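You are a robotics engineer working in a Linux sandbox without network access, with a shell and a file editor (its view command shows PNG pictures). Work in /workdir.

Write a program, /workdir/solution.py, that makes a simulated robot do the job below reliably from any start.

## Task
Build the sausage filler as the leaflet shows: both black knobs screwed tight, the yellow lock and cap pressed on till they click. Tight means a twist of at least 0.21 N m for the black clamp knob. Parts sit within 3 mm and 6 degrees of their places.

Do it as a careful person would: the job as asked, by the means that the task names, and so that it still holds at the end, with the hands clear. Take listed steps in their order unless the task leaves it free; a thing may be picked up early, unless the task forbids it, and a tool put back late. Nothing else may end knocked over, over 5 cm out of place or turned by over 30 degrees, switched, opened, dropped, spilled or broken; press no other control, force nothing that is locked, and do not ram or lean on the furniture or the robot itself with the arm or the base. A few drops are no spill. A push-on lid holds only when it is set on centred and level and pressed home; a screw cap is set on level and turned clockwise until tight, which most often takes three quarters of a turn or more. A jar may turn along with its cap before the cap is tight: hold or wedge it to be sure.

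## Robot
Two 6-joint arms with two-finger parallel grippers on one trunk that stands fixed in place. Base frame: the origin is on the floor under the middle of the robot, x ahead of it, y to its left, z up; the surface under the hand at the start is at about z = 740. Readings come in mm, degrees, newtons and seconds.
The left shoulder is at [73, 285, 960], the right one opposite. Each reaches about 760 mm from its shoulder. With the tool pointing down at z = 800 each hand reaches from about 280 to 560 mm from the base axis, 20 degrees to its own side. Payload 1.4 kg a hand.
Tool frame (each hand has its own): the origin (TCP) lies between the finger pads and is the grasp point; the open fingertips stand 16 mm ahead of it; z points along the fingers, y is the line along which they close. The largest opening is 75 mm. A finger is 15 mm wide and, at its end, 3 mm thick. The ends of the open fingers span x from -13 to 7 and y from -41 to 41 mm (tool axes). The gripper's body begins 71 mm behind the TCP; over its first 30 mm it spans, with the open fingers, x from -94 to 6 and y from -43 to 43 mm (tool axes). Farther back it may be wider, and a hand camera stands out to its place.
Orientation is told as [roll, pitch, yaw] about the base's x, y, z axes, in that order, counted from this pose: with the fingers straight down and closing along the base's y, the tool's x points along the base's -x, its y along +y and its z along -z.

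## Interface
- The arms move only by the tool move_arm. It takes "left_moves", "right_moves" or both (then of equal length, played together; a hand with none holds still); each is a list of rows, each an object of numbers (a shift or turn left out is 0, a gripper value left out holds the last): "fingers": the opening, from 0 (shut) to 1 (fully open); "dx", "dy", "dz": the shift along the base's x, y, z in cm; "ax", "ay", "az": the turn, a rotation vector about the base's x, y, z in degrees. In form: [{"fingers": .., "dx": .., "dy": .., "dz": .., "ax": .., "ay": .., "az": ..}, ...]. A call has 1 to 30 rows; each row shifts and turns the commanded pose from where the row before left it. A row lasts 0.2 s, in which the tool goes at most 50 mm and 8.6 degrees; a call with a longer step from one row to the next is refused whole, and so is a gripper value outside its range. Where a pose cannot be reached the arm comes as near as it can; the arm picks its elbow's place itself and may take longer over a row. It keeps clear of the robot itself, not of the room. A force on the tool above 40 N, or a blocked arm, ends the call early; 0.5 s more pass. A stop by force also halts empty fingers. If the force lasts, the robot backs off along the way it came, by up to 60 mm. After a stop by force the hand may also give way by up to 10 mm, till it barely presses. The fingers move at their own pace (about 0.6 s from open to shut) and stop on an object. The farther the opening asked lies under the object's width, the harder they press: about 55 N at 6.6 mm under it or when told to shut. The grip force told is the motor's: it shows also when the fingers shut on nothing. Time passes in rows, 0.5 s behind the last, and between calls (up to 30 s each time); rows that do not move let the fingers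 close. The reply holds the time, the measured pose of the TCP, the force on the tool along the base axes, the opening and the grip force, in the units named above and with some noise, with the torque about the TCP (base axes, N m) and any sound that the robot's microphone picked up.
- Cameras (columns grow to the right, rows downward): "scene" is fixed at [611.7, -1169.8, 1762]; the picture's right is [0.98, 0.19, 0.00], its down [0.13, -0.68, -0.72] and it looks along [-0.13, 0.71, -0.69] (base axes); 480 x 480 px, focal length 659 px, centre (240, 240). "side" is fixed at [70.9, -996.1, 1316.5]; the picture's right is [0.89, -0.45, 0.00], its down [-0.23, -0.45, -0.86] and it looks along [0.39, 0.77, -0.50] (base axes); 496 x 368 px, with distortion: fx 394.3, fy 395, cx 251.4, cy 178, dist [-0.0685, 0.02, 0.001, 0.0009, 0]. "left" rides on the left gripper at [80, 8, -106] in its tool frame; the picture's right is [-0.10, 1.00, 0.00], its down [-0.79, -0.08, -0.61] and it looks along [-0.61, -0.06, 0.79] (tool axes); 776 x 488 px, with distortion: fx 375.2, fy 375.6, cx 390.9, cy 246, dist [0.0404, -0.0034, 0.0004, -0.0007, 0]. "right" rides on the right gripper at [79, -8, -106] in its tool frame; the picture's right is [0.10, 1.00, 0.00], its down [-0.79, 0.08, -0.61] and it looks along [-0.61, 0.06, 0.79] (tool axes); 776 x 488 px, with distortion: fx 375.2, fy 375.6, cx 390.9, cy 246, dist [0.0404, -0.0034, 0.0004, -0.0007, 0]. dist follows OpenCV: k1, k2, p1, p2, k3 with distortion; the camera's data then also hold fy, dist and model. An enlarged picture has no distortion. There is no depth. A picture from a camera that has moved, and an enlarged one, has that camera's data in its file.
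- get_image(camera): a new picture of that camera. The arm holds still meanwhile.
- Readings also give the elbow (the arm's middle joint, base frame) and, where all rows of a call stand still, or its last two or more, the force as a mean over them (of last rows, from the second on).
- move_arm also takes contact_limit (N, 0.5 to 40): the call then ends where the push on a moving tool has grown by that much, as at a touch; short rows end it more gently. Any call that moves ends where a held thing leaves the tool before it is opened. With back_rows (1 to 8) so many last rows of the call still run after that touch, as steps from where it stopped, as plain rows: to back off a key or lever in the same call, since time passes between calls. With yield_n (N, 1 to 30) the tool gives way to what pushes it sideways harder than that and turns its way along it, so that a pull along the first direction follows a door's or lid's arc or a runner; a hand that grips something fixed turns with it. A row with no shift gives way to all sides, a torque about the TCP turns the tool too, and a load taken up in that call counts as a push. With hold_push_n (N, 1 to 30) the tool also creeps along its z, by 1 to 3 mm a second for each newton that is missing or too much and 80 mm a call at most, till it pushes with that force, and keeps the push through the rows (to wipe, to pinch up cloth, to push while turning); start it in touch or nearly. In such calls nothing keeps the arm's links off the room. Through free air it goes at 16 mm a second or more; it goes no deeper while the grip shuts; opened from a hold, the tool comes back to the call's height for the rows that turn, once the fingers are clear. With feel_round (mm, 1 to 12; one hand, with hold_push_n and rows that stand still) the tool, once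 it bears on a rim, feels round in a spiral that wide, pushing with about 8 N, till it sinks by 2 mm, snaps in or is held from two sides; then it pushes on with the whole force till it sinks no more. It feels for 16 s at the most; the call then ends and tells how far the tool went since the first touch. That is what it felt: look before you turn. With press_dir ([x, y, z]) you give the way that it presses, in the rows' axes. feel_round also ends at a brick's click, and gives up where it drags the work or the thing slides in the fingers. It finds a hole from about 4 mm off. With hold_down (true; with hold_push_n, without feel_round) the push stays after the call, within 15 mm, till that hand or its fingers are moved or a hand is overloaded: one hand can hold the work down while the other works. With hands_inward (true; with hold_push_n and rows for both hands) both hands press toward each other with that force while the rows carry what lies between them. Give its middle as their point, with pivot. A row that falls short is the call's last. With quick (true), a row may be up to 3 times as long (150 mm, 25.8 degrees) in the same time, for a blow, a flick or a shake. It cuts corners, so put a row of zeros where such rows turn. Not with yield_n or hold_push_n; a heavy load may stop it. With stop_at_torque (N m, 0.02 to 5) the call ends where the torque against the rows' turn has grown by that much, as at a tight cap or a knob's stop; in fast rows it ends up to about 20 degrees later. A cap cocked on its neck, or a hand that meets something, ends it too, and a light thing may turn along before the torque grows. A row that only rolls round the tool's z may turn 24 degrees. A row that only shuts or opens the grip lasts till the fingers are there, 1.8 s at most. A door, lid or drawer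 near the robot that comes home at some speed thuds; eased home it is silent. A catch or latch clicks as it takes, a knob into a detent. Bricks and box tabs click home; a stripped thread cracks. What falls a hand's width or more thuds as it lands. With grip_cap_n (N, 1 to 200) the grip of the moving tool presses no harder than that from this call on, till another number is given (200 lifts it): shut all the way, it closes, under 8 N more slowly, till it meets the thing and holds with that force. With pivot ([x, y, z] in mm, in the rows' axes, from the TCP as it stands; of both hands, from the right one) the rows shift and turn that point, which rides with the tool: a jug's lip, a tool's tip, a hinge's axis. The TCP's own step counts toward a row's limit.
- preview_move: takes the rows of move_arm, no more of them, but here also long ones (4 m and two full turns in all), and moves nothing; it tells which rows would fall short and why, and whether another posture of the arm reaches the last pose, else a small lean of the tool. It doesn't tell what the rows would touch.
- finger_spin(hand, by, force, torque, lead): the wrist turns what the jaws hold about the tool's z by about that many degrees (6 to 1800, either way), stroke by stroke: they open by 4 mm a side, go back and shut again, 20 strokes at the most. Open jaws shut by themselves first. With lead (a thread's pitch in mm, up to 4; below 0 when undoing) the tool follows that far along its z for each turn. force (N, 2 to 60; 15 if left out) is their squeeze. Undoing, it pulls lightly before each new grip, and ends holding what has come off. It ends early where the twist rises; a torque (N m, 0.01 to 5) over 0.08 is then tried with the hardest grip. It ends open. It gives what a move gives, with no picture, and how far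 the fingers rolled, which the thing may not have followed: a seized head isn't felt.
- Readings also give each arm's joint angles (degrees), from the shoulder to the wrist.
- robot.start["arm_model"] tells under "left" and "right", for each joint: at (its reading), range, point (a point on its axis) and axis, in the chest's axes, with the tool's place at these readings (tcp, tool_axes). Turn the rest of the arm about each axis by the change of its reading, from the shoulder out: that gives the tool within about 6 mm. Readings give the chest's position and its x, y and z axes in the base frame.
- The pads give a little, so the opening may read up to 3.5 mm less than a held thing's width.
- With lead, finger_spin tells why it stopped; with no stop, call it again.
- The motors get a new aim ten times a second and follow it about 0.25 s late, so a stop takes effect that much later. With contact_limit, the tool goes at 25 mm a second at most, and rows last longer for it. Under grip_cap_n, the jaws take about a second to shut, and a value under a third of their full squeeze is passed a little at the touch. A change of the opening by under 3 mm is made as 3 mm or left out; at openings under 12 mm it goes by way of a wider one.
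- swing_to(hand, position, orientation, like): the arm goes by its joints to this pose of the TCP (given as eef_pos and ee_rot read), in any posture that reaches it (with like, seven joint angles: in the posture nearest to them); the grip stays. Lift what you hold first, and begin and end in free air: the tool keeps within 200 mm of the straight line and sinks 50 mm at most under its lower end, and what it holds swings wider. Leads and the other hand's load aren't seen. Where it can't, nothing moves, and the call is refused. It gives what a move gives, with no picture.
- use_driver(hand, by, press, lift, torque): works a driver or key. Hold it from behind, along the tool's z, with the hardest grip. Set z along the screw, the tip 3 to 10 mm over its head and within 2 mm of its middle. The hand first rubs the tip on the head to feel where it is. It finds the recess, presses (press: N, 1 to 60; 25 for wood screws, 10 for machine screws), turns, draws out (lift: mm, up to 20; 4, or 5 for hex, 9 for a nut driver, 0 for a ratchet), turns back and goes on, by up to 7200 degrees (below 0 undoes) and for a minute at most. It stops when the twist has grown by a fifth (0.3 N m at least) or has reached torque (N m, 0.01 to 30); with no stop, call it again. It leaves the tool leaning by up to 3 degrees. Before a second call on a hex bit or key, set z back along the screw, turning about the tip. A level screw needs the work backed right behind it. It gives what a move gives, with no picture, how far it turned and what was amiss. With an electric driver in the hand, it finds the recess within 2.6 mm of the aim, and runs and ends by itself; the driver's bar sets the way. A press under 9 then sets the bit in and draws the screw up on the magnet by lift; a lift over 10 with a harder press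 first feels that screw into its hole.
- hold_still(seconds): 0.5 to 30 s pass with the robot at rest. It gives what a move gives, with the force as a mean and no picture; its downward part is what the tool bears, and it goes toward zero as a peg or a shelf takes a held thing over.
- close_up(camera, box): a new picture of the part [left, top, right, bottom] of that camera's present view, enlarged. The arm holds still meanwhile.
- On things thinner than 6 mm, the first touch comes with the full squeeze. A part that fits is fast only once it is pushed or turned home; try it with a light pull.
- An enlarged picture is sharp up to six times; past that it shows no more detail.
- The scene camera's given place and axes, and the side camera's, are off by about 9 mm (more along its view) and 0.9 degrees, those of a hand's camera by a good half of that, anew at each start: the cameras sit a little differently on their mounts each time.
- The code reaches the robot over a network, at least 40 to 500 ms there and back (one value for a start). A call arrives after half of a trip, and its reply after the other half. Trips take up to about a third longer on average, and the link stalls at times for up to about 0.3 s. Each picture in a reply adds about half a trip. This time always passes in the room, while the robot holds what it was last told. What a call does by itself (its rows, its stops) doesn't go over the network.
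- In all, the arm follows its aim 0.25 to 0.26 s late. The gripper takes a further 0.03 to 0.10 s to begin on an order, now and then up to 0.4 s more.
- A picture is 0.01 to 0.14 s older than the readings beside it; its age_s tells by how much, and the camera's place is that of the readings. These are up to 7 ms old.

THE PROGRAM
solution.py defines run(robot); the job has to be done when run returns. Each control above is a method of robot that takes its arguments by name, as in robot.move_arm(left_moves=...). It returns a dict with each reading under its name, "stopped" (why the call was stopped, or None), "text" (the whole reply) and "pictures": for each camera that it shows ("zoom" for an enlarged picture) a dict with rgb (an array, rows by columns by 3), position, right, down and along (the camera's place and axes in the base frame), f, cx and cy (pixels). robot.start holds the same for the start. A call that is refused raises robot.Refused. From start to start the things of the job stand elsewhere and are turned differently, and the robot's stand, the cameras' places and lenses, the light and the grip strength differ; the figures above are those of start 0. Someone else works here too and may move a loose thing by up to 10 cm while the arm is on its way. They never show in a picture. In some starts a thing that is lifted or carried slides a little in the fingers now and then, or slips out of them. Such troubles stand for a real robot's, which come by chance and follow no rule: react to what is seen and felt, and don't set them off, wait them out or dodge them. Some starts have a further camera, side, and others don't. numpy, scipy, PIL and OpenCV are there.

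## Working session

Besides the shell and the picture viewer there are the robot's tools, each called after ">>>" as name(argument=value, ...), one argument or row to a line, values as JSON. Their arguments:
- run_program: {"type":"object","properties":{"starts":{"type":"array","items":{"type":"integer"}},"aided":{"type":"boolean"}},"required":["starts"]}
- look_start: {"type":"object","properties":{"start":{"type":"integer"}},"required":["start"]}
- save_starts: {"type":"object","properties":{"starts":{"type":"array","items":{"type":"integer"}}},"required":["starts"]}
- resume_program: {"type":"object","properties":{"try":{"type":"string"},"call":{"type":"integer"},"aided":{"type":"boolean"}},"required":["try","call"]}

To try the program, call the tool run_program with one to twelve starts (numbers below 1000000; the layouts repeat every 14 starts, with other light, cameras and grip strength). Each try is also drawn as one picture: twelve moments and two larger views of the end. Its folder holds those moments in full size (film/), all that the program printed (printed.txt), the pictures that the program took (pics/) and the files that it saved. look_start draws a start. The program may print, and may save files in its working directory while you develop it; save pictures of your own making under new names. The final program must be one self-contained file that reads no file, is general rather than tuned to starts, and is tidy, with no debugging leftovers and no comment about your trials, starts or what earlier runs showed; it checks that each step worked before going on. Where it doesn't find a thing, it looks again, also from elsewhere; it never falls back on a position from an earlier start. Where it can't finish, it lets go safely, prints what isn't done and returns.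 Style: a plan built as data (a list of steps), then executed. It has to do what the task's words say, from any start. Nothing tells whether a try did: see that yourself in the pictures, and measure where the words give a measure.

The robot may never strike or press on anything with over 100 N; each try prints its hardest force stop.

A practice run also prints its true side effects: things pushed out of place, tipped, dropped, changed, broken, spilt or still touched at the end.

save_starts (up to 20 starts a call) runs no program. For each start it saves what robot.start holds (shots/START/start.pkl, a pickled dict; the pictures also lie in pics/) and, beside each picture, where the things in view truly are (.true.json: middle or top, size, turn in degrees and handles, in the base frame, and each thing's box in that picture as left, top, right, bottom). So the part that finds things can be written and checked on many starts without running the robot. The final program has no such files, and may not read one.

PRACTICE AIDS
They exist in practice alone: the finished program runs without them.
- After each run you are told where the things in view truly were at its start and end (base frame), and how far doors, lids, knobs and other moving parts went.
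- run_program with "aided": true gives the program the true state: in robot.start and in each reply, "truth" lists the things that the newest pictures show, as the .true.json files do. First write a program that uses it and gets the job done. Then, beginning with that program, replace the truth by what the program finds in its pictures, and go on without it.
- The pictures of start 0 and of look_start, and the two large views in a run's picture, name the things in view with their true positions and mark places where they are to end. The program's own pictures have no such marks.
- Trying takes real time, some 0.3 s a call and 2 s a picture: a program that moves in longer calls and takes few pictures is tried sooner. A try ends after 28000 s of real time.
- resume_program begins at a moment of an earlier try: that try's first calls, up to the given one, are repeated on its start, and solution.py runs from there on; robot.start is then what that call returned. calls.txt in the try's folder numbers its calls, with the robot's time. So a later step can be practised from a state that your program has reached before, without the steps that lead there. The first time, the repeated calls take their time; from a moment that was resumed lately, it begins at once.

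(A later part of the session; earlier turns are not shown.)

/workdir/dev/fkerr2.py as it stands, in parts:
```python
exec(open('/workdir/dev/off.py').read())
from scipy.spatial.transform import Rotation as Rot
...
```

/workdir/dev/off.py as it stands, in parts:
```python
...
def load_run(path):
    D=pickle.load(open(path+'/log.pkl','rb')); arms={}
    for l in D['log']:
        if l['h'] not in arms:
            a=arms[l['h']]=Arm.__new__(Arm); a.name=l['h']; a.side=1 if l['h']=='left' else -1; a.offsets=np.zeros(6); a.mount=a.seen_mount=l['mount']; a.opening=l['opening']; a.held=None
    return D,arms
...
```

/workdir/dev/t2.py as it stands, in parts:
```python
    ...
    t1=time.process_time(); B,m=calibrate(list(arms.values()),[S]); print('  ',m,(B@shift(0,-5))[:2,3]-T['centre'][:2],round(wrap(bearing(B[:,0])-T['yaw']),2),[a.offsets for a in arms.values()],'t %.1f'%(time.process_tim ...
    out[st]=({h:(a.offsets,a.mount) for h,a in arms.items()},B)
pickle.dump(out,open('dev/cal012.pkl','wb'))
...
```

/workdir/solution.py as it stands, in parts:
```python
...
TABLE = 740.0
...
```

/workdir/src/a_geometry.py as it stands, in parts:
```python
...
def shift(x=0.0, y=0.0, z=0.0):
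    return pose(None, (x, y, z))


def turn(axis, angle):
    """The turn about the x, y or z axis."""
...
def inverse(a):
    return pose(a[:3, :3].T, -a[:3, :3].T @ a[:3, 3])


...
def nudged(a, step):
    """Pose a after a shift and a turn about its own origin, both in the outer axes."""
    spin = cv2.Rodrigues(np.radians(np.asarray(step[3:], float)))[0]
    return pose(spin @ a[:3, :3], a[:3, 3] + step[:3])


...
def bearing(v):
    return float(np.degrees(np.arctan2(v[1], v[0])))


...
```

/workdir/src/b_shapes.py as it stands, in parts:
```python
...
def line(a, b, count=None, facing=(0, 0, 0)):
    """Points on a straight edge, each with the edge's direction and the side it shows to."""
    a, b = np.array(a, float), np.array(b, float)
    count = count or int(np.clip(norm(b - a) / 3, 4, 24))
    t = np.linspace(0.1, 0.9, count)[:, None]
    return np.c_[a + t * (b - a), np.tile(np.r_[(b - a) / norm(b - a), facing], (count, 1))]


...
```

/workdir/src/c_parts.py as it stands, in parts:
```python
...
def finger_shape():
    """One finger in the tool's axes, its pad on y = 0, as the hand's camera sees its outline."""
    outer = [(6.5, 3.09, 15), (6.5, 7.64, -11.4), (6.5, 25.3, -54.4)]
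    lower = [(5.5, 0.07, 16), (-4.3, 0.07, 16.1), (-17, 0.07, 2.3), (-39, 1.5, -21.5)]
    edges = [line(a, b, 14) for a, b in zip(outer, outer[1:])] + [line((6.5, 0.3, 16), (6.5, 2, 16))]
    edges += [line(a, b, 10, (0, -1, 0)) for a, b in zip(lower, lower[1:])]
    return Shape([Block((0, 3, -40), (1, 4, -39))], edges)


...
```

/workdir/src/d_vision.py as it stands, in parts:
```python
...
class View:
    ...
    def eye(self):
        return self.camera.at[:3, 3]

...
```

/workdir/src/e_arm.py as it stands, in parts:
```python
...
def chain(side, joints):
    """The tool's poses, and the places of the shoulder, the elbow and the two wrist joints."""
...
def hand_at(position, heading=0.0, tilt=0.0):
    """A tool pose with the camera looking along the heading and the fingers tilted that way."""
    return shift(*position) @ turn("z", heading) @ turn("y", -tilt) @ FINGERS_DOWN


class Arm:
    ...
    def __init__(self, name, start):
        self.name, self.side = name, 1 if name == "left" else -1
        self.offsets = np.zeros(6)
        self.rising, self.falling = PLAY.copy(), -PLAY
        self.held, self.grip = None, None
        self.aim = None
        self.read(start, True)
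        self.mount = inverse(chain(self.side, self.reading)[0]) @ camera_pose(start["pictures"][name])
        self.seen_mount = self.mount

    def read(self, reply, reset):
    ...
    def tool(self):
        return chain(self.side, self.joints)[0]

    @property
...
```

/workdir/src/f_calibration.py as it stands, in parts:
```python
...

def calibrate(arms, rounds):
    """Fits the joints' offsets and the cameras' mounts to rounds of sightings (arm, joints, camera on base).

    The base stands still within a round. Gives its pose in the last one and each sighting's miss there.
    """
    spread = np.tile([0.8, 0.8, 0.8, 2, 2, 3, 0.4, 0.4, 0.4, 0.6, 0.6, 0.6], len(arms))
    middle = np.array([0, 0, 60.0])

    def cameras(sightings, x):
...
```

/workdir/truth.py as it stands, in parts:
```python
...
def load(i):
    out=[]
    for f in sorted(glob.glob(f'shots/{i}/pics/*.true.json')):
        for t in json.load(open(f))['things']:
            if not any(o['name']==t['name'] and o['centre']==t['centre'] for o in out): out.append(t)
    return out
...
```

```bash
cd /workdir; python3 - <<'EOF'
p='/workdir/src/c_parts.py'; s=open(p).read()
s=s.replace("[(6.5, 3.09, 15), (6.5, 7.64, -11.4), (6.5, 25.3, -54.4)]","[(6.05, 3.09, 15), (6.4, 7.64, -11.36), (6.96, 25.3, -54.36)]")
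s=s.replace("[(5.5, 0.07, 16), (-4.3, 0.07, 16.1), (-17, 0.07, 2.3), (-39, 1.5, -21.5)]","[(5.04, 0.07, 16), (-4.76, 0.07, 16), (-17.28, 0.07, 2.03), (-38.97, 1.5, -22.06)]")
s=s.replace("line((6.5, 0.3, 16), (6.5, 2, 16))","line((6.05, 0.3, 16), (6.05, 2, 16))")
open(p,'w').write(s)
p='/workdir/src/e_arm.py'; s=open(p).read()
s=s.replace("        self.offsets = np.zeros(6)\n","        self.offsets, self.root = np.zeros(6), np.eye(4)\n")
s=s.replace('''        return chain(self.side, self.joints)[0]
''','''        return self.tools(self.joints)

    def tools(self, joints):
        return self.root @ chain(self.side, joints)[0]

    def solve(self, tools):
        return solve(self.side, inverse(self.root) @ tools)
''')
open(p,'w').write(s)
p='/workdir/src/f_calibration.py'; s=open(p).read()
a=s.index('def calibrate')
s=s[:a]+'''ERROR_SPREAD = np.array([0.5, 0.5, 0.4, 3, 2, 3] + [0.3] * 6 + [2.5, 4, 1.2, 0.35, 0.35, 1e-3])


def arm_model(arm, errors):
    """The joints' offsets, the camera's mount and the root's pose for errors given in units of their spread."""
    offsets, tweak, slip = (errors * ERROR_SPREAD).reshape(3, 6)
    usual = solve(arm.side, hand_at((400, 250 * arm.side, 800)))
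    root = chain(arm.side, np.array([usual, usual + offsets]))[0][:, :3, 3]
    return offsets, nudged(np.eye(4), tweak) @ arm.seen_mount, nudged(shift(*root[0]), slip) @ shift(*-root[1])


def calibrate(arms, rounds):
    """Fits the arms' errors to rounds of sightings (arm, its joints, its camera's pose on the base).

    The base stands still within a round. Gives its pose in the last one, and each sighting's miss there.
    """
    count, middle = len(ERROR_SPREAD) * len(arms), np.array([0, 0, 60.0])
    sightings = [sighting for sightings in rounds for sighting in sightings]
    turn_of = np.repeat(np.arange(len(rounds)), [len(sightings) for sightings in rounds])
    joints = np.array([sensed for _, sensed, _ in sightings])
    backwards = np.array([inverse(camera) for _, _, camera in sightings])

    def bases(x):
        found = np.zeros_like(backwards)
        for arm, errors in zip(arms, x[:count].reshape(len(arms), -1)):
            offsets, mount, root = arm_model(arm, errors)
            own = [sighting[0] is arm for sighting in sightings]
            found[own] = root @ chain(arm.side, joints[own] + offsets)[0] @ mount @ backwards[own]
        return found

    def misses(x):
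        places = np.array([turn("z", -yaw) @ shift(-px, -py, -TABLE) for px, py, yaw in x[count:].reshape(-1, 3)])
        seen = places[turn_of] @ bases(x)
        spins = Rotation.from_matrix(seen[:, :3, :3]).as_rotvec(degrees=True)
        return np.c_[(seen[:, :3, :3] @ middle + seen[:, :3, 3] - middle) / 0.55, spins / 0.16]

    x = np.zeros(count)
    for base in bases(x)[np.searchsorted(turn_of, np.arange(len(rounds)))]:
        x = np.r_[x, base[:2, 3], bearing(base[:, 0])]
    for loss in ("soft_l1", "cauchy"):
        x = least_squares(lambda x: np.r_[x[:count], misses(x).ravel()], x, loss=loss, f_scale=3, max_nfev=20).x
    for arm, errors in zip(arms, x[:count].reshape(len(arms), -1)):
        arm.offsets, arm.mount, arm.root = arm_model(arm, errors)
    return shift(*x[-3:-1], TABLE) @ turn("z", x[-1]), np.abs(misses(x)[-len(rounds[-1]):]).max(1)
'''
open(p,'w').write(s)
p='/workdir/dev/off.py'; s=open(p).read()
s=s.replace("a.offsets=np.zeros(6);","a.offsets=np.zeros(6); a.root=np.eye(4);")
s+='''
def load_cal(st):
    D,arms=load_run(f'runs/012_start{st}'); c,B=pickle.load(open('dev/cal012.pkl','rb'))[st]
    for h,a in arms.items(): a.offsets,a.mount,a.root=c[h]
    return D,arms,B
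'''
open(p,'w').write(s)
EOF
sed -i 's/(a.offsets,a.mount)/(a.offsets,a.mount,a.root)/' dev/t2.py; export OMP_NUM_THREADS=1 OPENBLAS_NUM_THREADS=1; python3 dev/t2.py | grep -v '^left' | cut -c1-100
```

```text
 0 [0.87 0.91 0.83 0.56 0.93 0.86 0.9  0.88] t 0.3 2.1
   [0.96 1.17 0.82 0.53 0.86 0.79 1.08] [ 2.06 -1.9 ] 0.5 [array([ 0.18,  0.36, -0.08,  4.08,  3.83,
 1 [0.9  0.9  0.87 0.87 0.84 0.87 0.83 0.89] t 0.3 2.6
   [0.6  1.12 0.85 0.79 0.9  0.98 1.04 0.72] [2.26 1.81] 0.21 [array([-0.11,  0.11, -0.14, -2.45,  0
 2 [0.87 0.89 0.87 0.88 0.84 0.88 0.87 0.86] t 0.3 1.6
   [1.32 0.99 1.05 2.2  1.61 1.06 0.46 2.41] [-0.19 -0.18] -0.34 [array([-0.28,  0.44, -0.07,  2.11,
 5 [0.89 0.9  0.93 0.88 0.86 0.8  0.86 0.86] t 0.3 2.0
   [0.95 0.81 1.79 0.94 0.81 1.15 0.49 0.45] [1.91 1.77] 0.74 [array([-0.06,  0.91,  0.1 , -0.63,  0
 6 [0.82 0.86 0.75 0.39 0.87 0.88 0.88 0.84] t 0.3 3.8
   [0.99 1.51 0.89 1.22 1.23 0.85 0.34] [ 3.07 -1.31] -0.29 [array([-0.04,  0.32,  0.01,  5.93, -1.4
 7 [0.9  0.89 0.9  0.88 0.82 0.8  0.84 0.81] t 0.4 3.1
   [2.19 0.95 1.27 1.35 0.82 0.44 0.75 0.67] [2.31 1.22] 0.67 [array([ 0.09,  0.46, -0.46, -2.86,  3
 10 [0.92 0.92 0.9  0.89 0.87 0.88 0.88 0.83] t 0.3 1.4
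   [1.28 1.29 0.61 0.96 0.52 0.56 1.23 0.9 ] [1.52 0.67] -0.1 [array([-0.15,  0.59, -0.18, -0.72,  0
 12 [0.88 0.84 0.9  0.92 0.83 0.87 0.91 0.84] t 0.3 1.7
   [0.33 1.12 0.86 1.52 0.4  0.44 0.92 0.74] [ 0.79 -1.56] -0.11 [array([-0.44,  0.16, -0.12, -1.09,
```

```bash
cd /workdir && ls && wc -l src/*.py dev/*.py
```

```text
dev
mont.py
pics
runs
shots
solution.py
src
start0
truth.py
   84 src/a_geometry.py
  127 src/b_shapes.py
   52 src/c_parts.py
  240 src/d_vision.py
  166 src/e_arm.py
   95 src/f_calibration.py
   36 dev/basefit.py
   13 dev/e1.py
   29 dev/e2.py
   21 dev/e3.py
   32 dev/e4.py
   24 dev/e5.py
   36 dev/e6.py
   67 dev/e7.py
   23 dev/fingerfit.py
   13 dev/fkerr.py
   47 dev/fkerr2.py
   30 dev/kin.py
   58 dev/lib0.py
   61 dev/off.py
   11 dev/t1.py
   17 dev/t2.py
   15 dev/t3.py
   44 dev/t4.py
 1341 total
```

```bash
cd /workdir && cat src/a_geometry.py src/b_shapes.py src/c_parts.py
```

```text
"""Builds the sausage filler of the leaflet with two arms, guided by the hand cameras.

Lengths are in mm and angles in degrees. A pose is a 4 x 4 matrix.
"""
import copy
import itertools

import cv2
import numpy as np
from scipy.optimize import least_squares
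from scipy.spatial.transform import Rotation

cv2.setNumThreads(1)

TABLE = 740.0
UP = np.array([0.0, 0.0, 1.0])
CHANCE = np.random.default_rng(0)


class Failed(Exception):
    """A step could not be done."""


# ---------------------------------------------------------------- poses

def pose(rotation=None, position=(0, 0, 0)):
    out = np.eye(4)
    if rotation is not None:
        out[:3, :3] = rotation
    out[:3, 3] = position
    return out


def shift(x=0.0, y=0.0, z=0.0):
    return pose(None, (x, y, z))


def turn(axis, angle):
    """The turn about the x, y or z axis."""
    i, j = {"x": (1, 2), "y": (2, 0), "z": (0, 1)}[axis]
    out = np.eye(4)
    out[i, i] = out[j, j] = np.cos(np.radians(angle))
    out[j, i] = np.sin(np.radians(angle))
    out[i, j] = -out[j, i]
    return out


def inverse(a):
    return pose(a[:3, :3].T, -a[:3, :3].T @ a[:3, 3])


def carry(a, points):
    return np.asarray(points, float) @ a[:3, :3].T + a[:3, 3]


def nudged(a, step):
    """Pose a after a shift and a turn about its own origin, both in the outer axes."""
    spin = cv2.Rodrigues(np.radians(np.asarray(step[3:], float)))[0]
    return pose(spin @ a[:3, :3], a[:3, 3] + step[:3])


def between(a, b):
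    """The step that takes pose a to pose b."""
    spin = Rotation.from_matrix(b[:3, :3] @ a[:3, :3].T).as_rotvec(degrees=True)
    return np.r_[b[:3, 3] - a[:3, 3], spin]


def norm(v):
    return float(np.linalg.norm(v))


def wrap(angle, period=360.0):
    return (angle + period / 2) % period - period / 2


def bearing(v):
    return float(np.degrees(np.arctan2(v[1], v[0])))


def lean(a):
    """How far the z axis of a pose is from the vertical."""
    return float(np.degrees(np.arccos(np.clip(a[2, 2], -1, 1))))


# ---------------------------------------------------------------- solids

class Block:
    """A convex solid: a box, with corners cut off by further planes (normal, offset)."""

    def __init__(self, low, high, cuts=()):
        self.low, self.high = np.array(low, float), np.array(high, float)
        planes = [(*n, d) for n, d in zip(np.eye(3), self.high)]
        planes += [(*-n, -d) for n, d in zip(np.eye(3), self.low)]
        planes += [np.array(cut) / norm(cut[:3]) for cut in cuts]
        planes = np.array(planes, float)
        self.normals, self.offsets = planes[:, :3], planes[:, 3]

    def distance(self, points):
        return (points @ self.normals.T - self.offsets).max(-1)

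    def hides(self, eye, points):
        rate = (points - eye) @ self.normals.T
        rate[np.abs(rate) < 1e-9] = 1e-9
        t = (self.offsets - self.normals @ eye) / rate
        enter = np.where(rate < 0, t, 0).max(1)
        leave = np.where(rate > 0, t, 1).min(1)
        return (leave - enter) * np.linalg.norm(points - eye, axis=1) > 0.6


class Tube:
    """A solid or hollow cylinder along z."""

    def __init__(self, radius, bottom, top, bore=0.0, at=(0, 0)):
        self.radius, self.bore, self.at = radius, bore, np.array(at, float)
        self.low = np.r_[self.at - radius, bottom]
        self.high = np.r_[self.at + radius, top]

    def distance(self, points):
        r = np.hypot(points[..., 0] - self.at[0], points[..., 1] - self.at[1])
        side = np.maximum(r - self.radius, self.bore - r) if self.bore else r - self.radius
        return np.maximum(side, np.maximum(self.low[2] - points[..., 2], points[..., 2] - self.high[2]))

    def hides(self, eye, points):
        ray, start = points - eye, eye[:2] - self.at
        a, b = (ray[:, :2] ** 2).sum(1) + 1e-9, ray[:, :2] @ start
        rise = np.where(np.abs(ray[:, 2]) < 1e-9, 1e-9, ray[:, 2])
        ends = np.sort([(self.low[2] - eye[2]) / rise, (self.high[2] - eye[2]) / rise], 0).clip(0, 1)

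        def inside(radius):
            half = np.sqrt(np.maximum(b * b - a * (start @ start - radius ** 2), 0))
            return np.maximum(np.minimum((half - b) / a, ends[1]) - np.maximum((-half - b) / a, ends[0]), 0)

        return (inside(self.radius - 0.1) - inside(self.bore + 0.1)) * np.linalg.norm(ray, axis=1) > 0.6


def line(a, b, count=None, facing=(0, 0, 0)):
    """Points on a straight edge, each with the edge's direction and the side it shows to."""
    a, b = np.array(a, float), np.array(b, float)
    count = count or int(np.clip(norm(b - a) / 3, 4, 24))
    t = np.linspace(0.1, 0.9, count)[:, None]
    return np.c_[a + t * (b - a), np.tile(np.r_[(b - a) / norm(b - a), facing], (count, 1))]


def circle(radius, z, at=(0, 0), count=None):
    a = np.linspace(0, 2 * np.pi, count or int(np.clip(radius * 4, 24, 72)), endpoint=False)
    c, s = np.cos(a), np.sin(a)
    return np.c_[at[0] + radius * c, at[1] + radius * s, z + 0 * a, -s, c, np.zeros((len(a), 4))]


def outline(corners):
    return np.vstack([line(a, b) for a, b in zip(corners, corners[1:] + corners[:1])])


def rectangle(x, y, z):
    return outline([(x, y, z), (-x, y, z), (-x, -y, z), (x, -y, z)])


def box_edges(low, high):
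    corners = list(itertools.product(*zip(low, high)))
    return np.vstack([line(a, b) for a, b in itertools.combinations(corners, 2)
                      if np.count_nonzero(np.subtract(a, b)) == 1])


class Shape:
    """Solids, sharp edges and round walls (x, y, bottom, top, lower radius, upper radius)."""

    def __init__(self, solids, edges=(), walls=()):
        self.solids, self.walls = solids, walls
        self.edges = np.vstack(edges) if len(edges) else np.zeros((0, 9))
        self.low = np.min([s.low for s in solids], 0)
        self.high = np.max([s.high for s in solids], 0)
        self.middle, self.reach = (self.low + self.high) / 2, norm(self.high - self.low) / 2

    def distance(self, points):
        return np.min([s.distance(points) for s in self.solids], 0)

    def hides(self, eye, points):
        return np.any([s.hides(eye, points) for s in self.solids], 0)

    def contours(self, eye):
        """The sharp edges and the outlines of the round walls as seen from the eye."""
        found = [self.edges[((eye - self.edges[:, :3]) * self.edges[:, 6:]).sum(1) >= 0]]
        for x, y, bottom, top, lower, upper in self.walls:
            away = eye[:2] - (x, y)
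            slope = (upper - lower) / (top - bottom)
            ratio = (lower + slope * (eye[2] - bottom)) / max(norm(away), 1e-6)
            if abs(ratio) < 0.95:
                for a in np.arctan2(away[1], away[0]) + np.arccos(ratio) * np.array([1, -1]):
                    c, s = np.cos(a), np.sin(a)
                    found.append(line((x + lower * c, y + lower * s, bottom), (x + upper * c, y + upper * s, top)))
        return np.vstack(found)


class Body:
    """A shape or a camera at a pose; slack is how far (mm, degrees) a fit may move it."""

    def __init__(self, shape, at, slack=None):
        self.shape, self.at, self.slack = shape, at, slack

    def distance(self, points):
        return self.shape.distance(carry(inverse(self.at), points))

    def hides(self, eye, points):
        back = inverse(self.at)
        return self.shape.hides(carry(back, eye), carry(back, points))

    @property
    def middle(self):
        return carry(self.at, self.shape.middle)




# ---------------------------------------------------------------- the things

ROD_X, ROD_RADIUS, ROD_TOP = 72.1, 3.95, 203.0
CUP_FLOOR, CUP_TOP, SOCKET_TOP = 55.1, 67.0, 59.6
SLOT_BACK, SLOT_FRONT = -56.1, -61.8


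def mirrored(side, low, high):
    xs = sorted((side * low[0], side * high[0]))
    return Block((xs[0], *low[1:]), (xs[1], *high[1:]))


def base_shape(rough=False):
    """The base about its cup's axis, the socket towards -y. The rough one has only the edges that red borders on."""
    solids = [Block((-94.3, -69.3, 5), (94.3, 59.3, 11.4)), Tube(51, 12, CUP_FLOOR), Tube(51, CUP_FLOOR, 65, 45.8),
              Tube(51, 65, CUP_TOP, 47.5), Block((-25.8, SLOT_BACK, 12), (25.8, -44, SOCKET_TOP))]
    edges = [circle(51.05, CUP_TOP), circle(47.5, CUP_TOP), circle(13.8, CUP_FLOOR, count=36),
             line((-18.6, SLOT_BACK, SOCKET_TOP), (18.6, SLOT_BACK, SOCKET_TOP), 10)]
    walls = [(0, 0, 15, 60, 51.05, 51.05)]
    for s in (1, -1):
        solids += [mirrored(s, (18.6, -65.9, 12), (25.8, SLOT_BACK, SOCKET_TOP)),
                   mirrored(s, (12, -65.9, 12), (18.6, SLOT_FRONT, SOCKET_TOP)),
                   Tube(ROD_RADIUS, 12, ROD_TOP - 1, at=(s * ROD_X, 0)),
                   Tube(7.6, 12, 19, at=(s * ROD_X, 0)), Tube(7.6, 164, 171, at=(s * ROD_X, 0))]
        edges += [line((s * x, -65.9, 15), (s * x, -65.9, 50), 10) for x in (25.85, 11.95)]
        corners = [(11.95, -65.9), (11.95, SLOT_FRONT), (18.6, SLOT_FRONT), (18.6, SLOT_BACK)]
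        edges += [line((s * a[0], a[1], SOCKET_TOP), (s * b[0], b[1], SOCKET_TOP)) for a, b in zip(corners, corners[1:])]
        edges.append(circle(2.9, ROD_TOP, (s * ROD_X, 0), 16))
        walls += [(s * ROD_X, 0, 25, 160, ROD_RADIUS, ROD_RADIUS), (s * ROD_X, 0, 175, 202, ROD_RADIUS, ROD_RADIUS)]
    corners = [(-1, -1), (1, -1), (1, 1), (-1, 1)]
    for a, b in zip(corners, corners[1:] + corners[:1]):
        inward = -np.r_[np.add(a, b), 0]
        edges += [line((94.5 * a[0], 64.5 * a[1] - 5.05, z), (94.5 * b[0], 64.5 * b[1] - 5.05, z), 24, facing)
                  for z, facing in ((11.5, inward), (5.0, -inward))]
    return Shape(solids, edges[2:3] + edges[-8:]) if rough else Shape(solids, edges, walls)


def finger_shape():
    """One finger in the tool's axes, its pad on y = 0, as the hand's camera sees its outline."""
    outer = [(6.05, 3.09, 15), (6.4, 7.64, -11.36), (6.96, 25.3, -54.36)]
    lower = [(5.04, 0.07, 16), (-4.76, 0.07, 16), (-17.28, 0.07, 2.03), (-38.97, 1.5, -22.06)]
    edges = [line(a, b, 14) for a, b in zip(outer, outer[1:])] + [line((6.05, 0.3, 16), (6.05, 2, 16))]
    edges += [line(a, b, 10, (0, -1, 0)) for a, b in zip(lower, lower[1:])]
    return Shape([Block((0, 3, -40), (1, 4, -39))], edges)


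BASE, ROUGH_BASE, FINGER = base_shape(), base_shape(True), finger_shape()
BLADE = Shape([Block((-60, -0.6, -11), (7.2, 9, 16.8), [(0, 1, 0.172, 6.5), (-1, 0, 0.92, 20.2)]),
               Block((-96, -0.6, -75), (7.2, 27, -11), [(0, 1, 0.41, 3.9), (-1, 0, 0.92, 20.2)])])
PALM = Shape([Block((-96, -46, -130), (9, 46, -62))])
```

```bash
cd /workdir && cat src/d_vision.py
```

```text
# ---------------------------------------------------------------- pictures and model fitting

def camera_pose(picture):
    axes = np.array([picture["right"], picture["down"], picture["along"]], float).T
    u, _, vt = np.linalg.svd(axes)
    return pose(u @ vt, picture["position"])


class View:
    """One picture without distortion, and the camera that took it."""

    def __init__(self, picture, camera):
        self.camera = camera
        self.focal = np.array([picture["f"], picture.get("fy", picture["f"])], float)
        self.centre = np.array([picture["cx"], picture["cy"]], float) - 0.5
        rgb = np.ascontiguousarray(picture["rgb"], np.uint8)
        self.size = np.array(rgb.shape[1::-1])
        if picture.get("dist") is not None:
            maps = cv2.initUndistortRectifyMap(self.lens, np.array(picture["dist"], float), None, self.lens,
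                                               rgb.shape[1::-1], cv2.CV_32FC1)
            rgb = cv2.remap(rgb, *maps, cv2.INTER_LINEAR, borderMode=cv2.BORDER_REPLICATE)
        self.tone = cv2.GaussianBlur(np.log(rgb.astype(np.float32) + 25), (0, 0), 0.8)
        self.clear = np.ones(rgb.shape[:2], bool)
        few = self.tone[::8, ::8].reshape(-1, 3)
        plain = (np.ptp(few, axis=1) < 0.4) & (few.mean(1) > 4.55)
        self.grey = np.median(few[plain], 0) if plain.sum() > 50 else np.full(3, 5.0, np.float32)

    @property
    def lens(self):
        return np.array([[self.focal[0], 0, self.centre[0]], [0, self.focal[1], self.centre[1]], [0, 0, 1]])

    def screen(self, bodies):
        """Marks the pixels that these bodies, the camera's own hand, take up."""
        pixels = np.stack(np.meshgrid(*(np.arange(1.5, n, 4) for n in self.size)), -1)
        far = self.eye + 400 * self.rays(pixels.reshape(-1, 2))
        hidden = np.any([body.hides(self.eye, far) for body in bodies], 0).reshape(pixels.shape[:2])
        hidden = cv2.dilate(hidden.astype(np.uint8), np.ones((3, 3)))
        self.clear = cv2.resize(hidden, self.clear.shape[::-1], interpolation=cv2.INTER_NEAREST) == 0

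    @property
    def eye(self):
        return self.camera.at[:3, 3]

    def project(self, points):
        """Pixels and depths of points."""
        local = carry(inverse(self.camera.at), points)
        depth = np.maximum(local[..., 2], 1e-3)
        return local[..., :2] / depth[..., None] * self.focal + self.centre, depth

    def rays(self, pixels):
        flat = (np.asarray(pixels, float) - self.centre) / self.focal
        return np.concatenate([flat, np.ones_like(flat[..., :1])], -1) @ self.camera.at[:3, :3].T

    def covers(self, pixels, border=3):
        inside = ((pixels >= border) & (pixels <= self.size - 1 - border)).all(-1)
        cells = np.where(inside[..., None], pixels, 0).astype(int)
        return inside & self.clear[cells[..., 1], cells[..., 0]]

    def sees(self, points, bodies=()):
        pixels, depth = self.project(points)
        seen = self.covers(pixels) & (depth > 20)
        for body in bodies:
            if seen.any() and self.looks_past(body, points[seen]):
                seen[seen] = ~body.hides(self.eye, points[seen])
        return seen

    def looks_past(self, body, points):
        rays, offset = points - self.eye, body.middle - self.eye
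        t = np.clip(rays @ offset / (rays ** 2).sum(1), 0, 1)
        return (np.linalg.norm(t[:, None] * rays - offset, axis=1) < body.shape.reach).any()


def sample(image, pixels):
    pixels = pixels.astype(np.float32)
    return cv2.remap(image, pixels[..., 0], pixels[..., 1], cv2.INTER_LINEAR, borderMode=cv2.BORDER_REPLICATE)


class Trace:
    """The edges of one body that one view shows, and the picture's edges near them."""

    def __init__(self, view, body, bodies):
        self.view, self.body = view, body
        contours = body.shape.contours(carry(inverse(body.at), view.eye))
        self.total = len(contours)
        self.contours = contours[view.sees(carry(body.at, contours[:, :3]), bodies)]

    def project(self):
        """Points in space, their pixels and depths, and the edges' normals in the picture."""
        points = carry(self.body.at, self.contours[:, :3])
        pixels, depth = self.view.project(points)
        along = self.view.project(points + 0.1 * self.contours[:, 3:6] @ self.body.at[:3, :3].T)[0] - pixels
        along /= np.linalg.norm(along, axis=1, keepdims=True) + 1e-9
        return points, pixels, depth, np.c_[-along[:, 1], along[:, 0]]

    def search(self, reach):
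        """Finds the strongest few edges within reach (mm) across each point."""
        _, pixels, depth, normals = self.project()
        self.scale = self.view.focal[0] / depth
        span = int(np.clip(reach * np.median(self.scale), 2, 60)) + 2
        strip = pixels[:, None] + np.arange(-span, span + 1)[None, :, None] * normals[:, None]
        beside = normals[:, None, ::-1] * (1.5, -1.5)
        tone = sum(sample(self.view.tone, strip + k * beside) for k in (-1, 0, 1)) / 3
        slope = np.linalg.norm(tone[:, 2:] - tone[:, :-2], axis=2) / 2
        slope *= self.view.covers(strip[:, 1:-1], 2)
        before, here, after = slope[:, :-2], slope[:, 1:-1], slope[:, 2:]
        peaks = np.where((here > before) & (here >= after) & (here > 0.012), here, 0)
        best = np.argsort(-peaks, axis=1)[:, :4]
        before, here, after, self.strength = (np.take_along_axis(a, best, 1) for a in (before, here, after, peaks))
        offset = best - span + 2 + 0.5 * (after - before) / np.maximum(2 * here - before - after, 1e-6)
        self.found = pixels[:, None] + offset[..., None] * normals[:, None]

    def misfit(self, width):
        """For each point: its miss (mm), the miss's rate with a shift of the point, and its weight."""
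        points, pixels, depth, normals = self.project()
        miss = ((self.found - pixels[:, None]) * normals[:, None]).sum(2) / self.scale[:, None]
        width = np.maximum(width, 0.8 / self.scale)[:, None]
        merit = np.minimum(self.strength, 0.15) ** 0.7 * np.exp(-0.5 * (miss / width) ** 2)
        best = merit.argmax(1)[:, None]
        miss, strength = (np.take_along_axis(a, best, 1)[:, 0] for a in (miss, self.strength))
        weight = np.minimum(strength / 0.04, 1) * np.maximum(1 - (miss / (2.5 * width[:, 0])) ** 2, 0) ** 2
        flat = (pixels - self.view.centre) / self.view.focal
        rate = np.c_[normals, -(normals * flat).sum(1)] @ self.view.camera.at[:3, :3].T
        return points, miss, rate, weight


def fit(views, bodies, others=(), reaches=(3, 1.5, 0.7)):
    """Moves the bodies and cameras that have slack till the bodies' edges lie on the pictures'.

    Gives for each body the share of its edges in view that were found, and how many those are.
    """
    free = [b for b in dict.fromkeys([*bodies, *(v.camera for v in views)]) if b.slack is not None]
    starts = [b.at for b in free]
    stiffness = np.concatenate([1 / np.array(b.slack, float) ** 2 for b in free] or [np.zeros(0)])
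    traces = []
    for reach in reaches:
        traces = [Trace(view, body, (*bodies, *others)) for view in views for body in bodies]
        traces = [trace for trace in traces if len(trace.contours) > 3]
        for trace in traces:
            trace.search(reach)
        for width in (0.6 * reach, 0.4 * reach, 0.3 * reach) if free else ():
            lhs = np.diag(stiffness)
            rhs = stiffness * np.concatenate([between(b.at, start) for b, start in zip(free, starts)])
            for trace in traces:
                points, miss, rate, weight = trace.misfit(width)
                rows = np.zeros((len(miss), 6 * len(free)))
                for mover, sign in ((trace.body, 1), (trace.view.camera, -1)):
                    if mover in free:
                        k = 6 * free.index(mover)
                        rows[:, k:k + 6] = sign * np.c_[rate, np.radians(np.cross(points - mover.at[:3, 3], rate))]
                weight /= (0.5 * width) ** 2 + (1.0 / trace.scale) ** 2 + 0.15 ** 2
                lhs += rows.T @ (weight[:, None] * rows)
                rhs += rows.T @ (weight * miss)
            for body, step in zip(free, np.linalg.solve(lhs, rhs).reshape(-1, 6)):
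                body.at = nudged(body.at, step)
    support = []
    for body in bodies:
        weights = [trace.misfit(0.3)[3] for trace in traces if trace.body is body]
        weights = np.concatenate(weights) if weights else np.zeros(0)
        support.append((float(weights.sum() / max(len(weights), 1)), len(weights)))
    return support


def slide(view, body, others, reach, step=None):
    """The shifts across the line of sight that best lay the body's edges on the picture's, best first."""
    trace = Trace(view, body, (body, *others))
    if len(trace.contours) < 8:
        return [np.zeros(3)]
    _, pixels, depth, normals = trace.project()
    scale = view.focal[0] / np.median(depth)
    step = step or max(reach / 16, 1 / scale)
    soft = cv2.GaussianBlur(view.tone, (0, 0), max(0.5 * step * scale, 0.5))
    slopes = np.dstack([cv2.Sobel(soft, -1, 1, 0), cv2.Sobel(soft, -1, 0, 1)]) * np.float32(step * scale / 8)
    ticks = np.arange(-int(reach / step), int(reach / step) + 1) * step
    grid = np.stack(np.meshgrid(ticks, ticks), -1)
    every = slice(None, None, len(pixels) // 200 + 1)
    spots = pixels[every] + grid.reshape(-1, 1, 2) * scale
    normals = normals[every].astype(np.float32)
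    across, down = sample(slopes[..., :3], spots), sample(slopes[..., 3:], spots)
    right = np.linalg.norm(across * normals[:, :1] + down * normals[:, 1:], axis=2)
    wrong = np.linalg.norm(down * normals[:, :1] - across * normals[:, 1:], axis=2)
    score = (np.sqrt(np.clip(right - wrong, 0, 0.25)) * view.covers(spots)).mean(1).reshape(grid.shape[:2])
    score = score.astype(np.float32)
    peaks = np.argwhere(score == cv2.dilate(score, np.ones((3, 3))))
    peaks = sorted(peaks.tolist(), key=lambda at: -score[at[0], at[1]])[:4]
    return [view.camera.at[:3, :2] @ grid[row, column] for row, column in peaks]




def hue_mask(view, hue):
    """Which pixels have that colour, with the table's grey taken as neutral."""
    red, green, blue = cv2.split(np.log((np.exp(view.tone) - 17) / (np.exp(view.grey) - 17)))
    if hue == "red":
        return view.clear & (red - green > 0.8) & (red - green > 3 * (green - blue))
    if hue == "blue":
        return view.clear & (blue - red > 0.5)
    if hue == "yellow":
        return view.clear & (green - blue > 0.8) & (green - blue > 1.8 * (red - green))
    plain = view.clear & (np.maximum(np.abs(red - green), np.abs(green - blue)) < 0.25)
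    return plain & (green < -0.65 if hue == "black" else green > -0.6)


def from_above(view, image, level, corner, size, step):
    """A picture laid flat on a level: columns run along x, rows along y."""
    ground = np.array([[step, 0, corner[0]], [0, step, corner[1]], [0, 0, level], [0, 0, 1]], float)
    return cv2.warpPerspective(image, view.lens @ inverse(view.camera.at)[:3] @ ground, tuple(size),
                               flags=cv2.INTER_LINEAR | cv2.WARP_INVERSE_MAP)


def scan(view, shape, mask, stances, spot, reach, step):
    """Slides a shape, in each of its stances, over the table round a spot. Gives (score, pose) of the best fits."""
    level = np.median(carry(stances[0], shape.contours(np.array([0, 0, 1e3]))[:, :3])[:, 2])
    half, rim = int(reach / step), int(1.5 * shape.reach / step) + 4
    ground = (level, np.subtract(spot, (half + rim) * step), (2 * (half + rim) + 1,) * 2, step)
    mask = from_above(view, mask, *ground)
    if mask.sum() * step ** 2 < 60:
        return []
    tone = cv2.GaussianBlur(from_above(view, view.tone, *ground), (0, 0), 0.6)
    across, down = cv2.Sobel(tone, -1, 1, 0) / 8, cv2.Sobel(tone, -1, 0, 1) / 8
    field = np.dstack([(across ** 2 - down ** 2).sum(2), 2 * (across * down).sum(2)])
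    inside = cv2.erode(from_above(view, view.clear.astype(np.uint8), *ground), np.ones((5, 5)))
    field *= (cv2.dilate(mask, np.ones((3, 3))) * inside / (np.linalg.norm(field, axis=2) + 0.03 ** 2))[..., None]
    field = cv2.GaussianBlur(field, (0, 0), 0.7)
    found = []
    for stance in stances:
        at = shift(*spot) @ stance
        eye = carry(inverse(at), view.eye)
        contours = shape.contours(eye)
        contours = contours[~shape.hides(eye, contours[:, :3])]
        points = carry(at, np.stack([contours[:, :3], contours[:, :3] + 0.1 * contours[:, 3:6]]))
        flat = view.eye + (points - view.eye) * ((level - view.eye[2]) / (points[..., 2:] - view.eye[2]))
        angle = 2 * np.arctan2(*(flat[1] - flat[0]).T[1::-1])
        cells = np.rint((flat[0, :, :2] - spot) / step).astype(int) + rim
        keep = ((cells >= 0) & (cells <= 2 * rim)).all(1)
        stencil = np.zeros((2 * rim + 1, 2 * rim + 1, 2), np.float32)
        np.add.at(stencil, (cells[keep, 1], cells[keep, 0]), -np.c_[np.cos(angle), np.sin(angle)][keep])
        score = cv2.matchTemplate(field, stencil, cv2.TM_CCORR) / max(keep.sum(), 20)
        for row, column in np.argwhere((score == cv2.dilate(score, np.ones((9, 9)))) & (score > 0.12)):
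            found.append((float(score[row, column]), shift((column - half) * step, (row - half) * step) @ at))
    return sorted(found, key=lambda item: -item[0])
```

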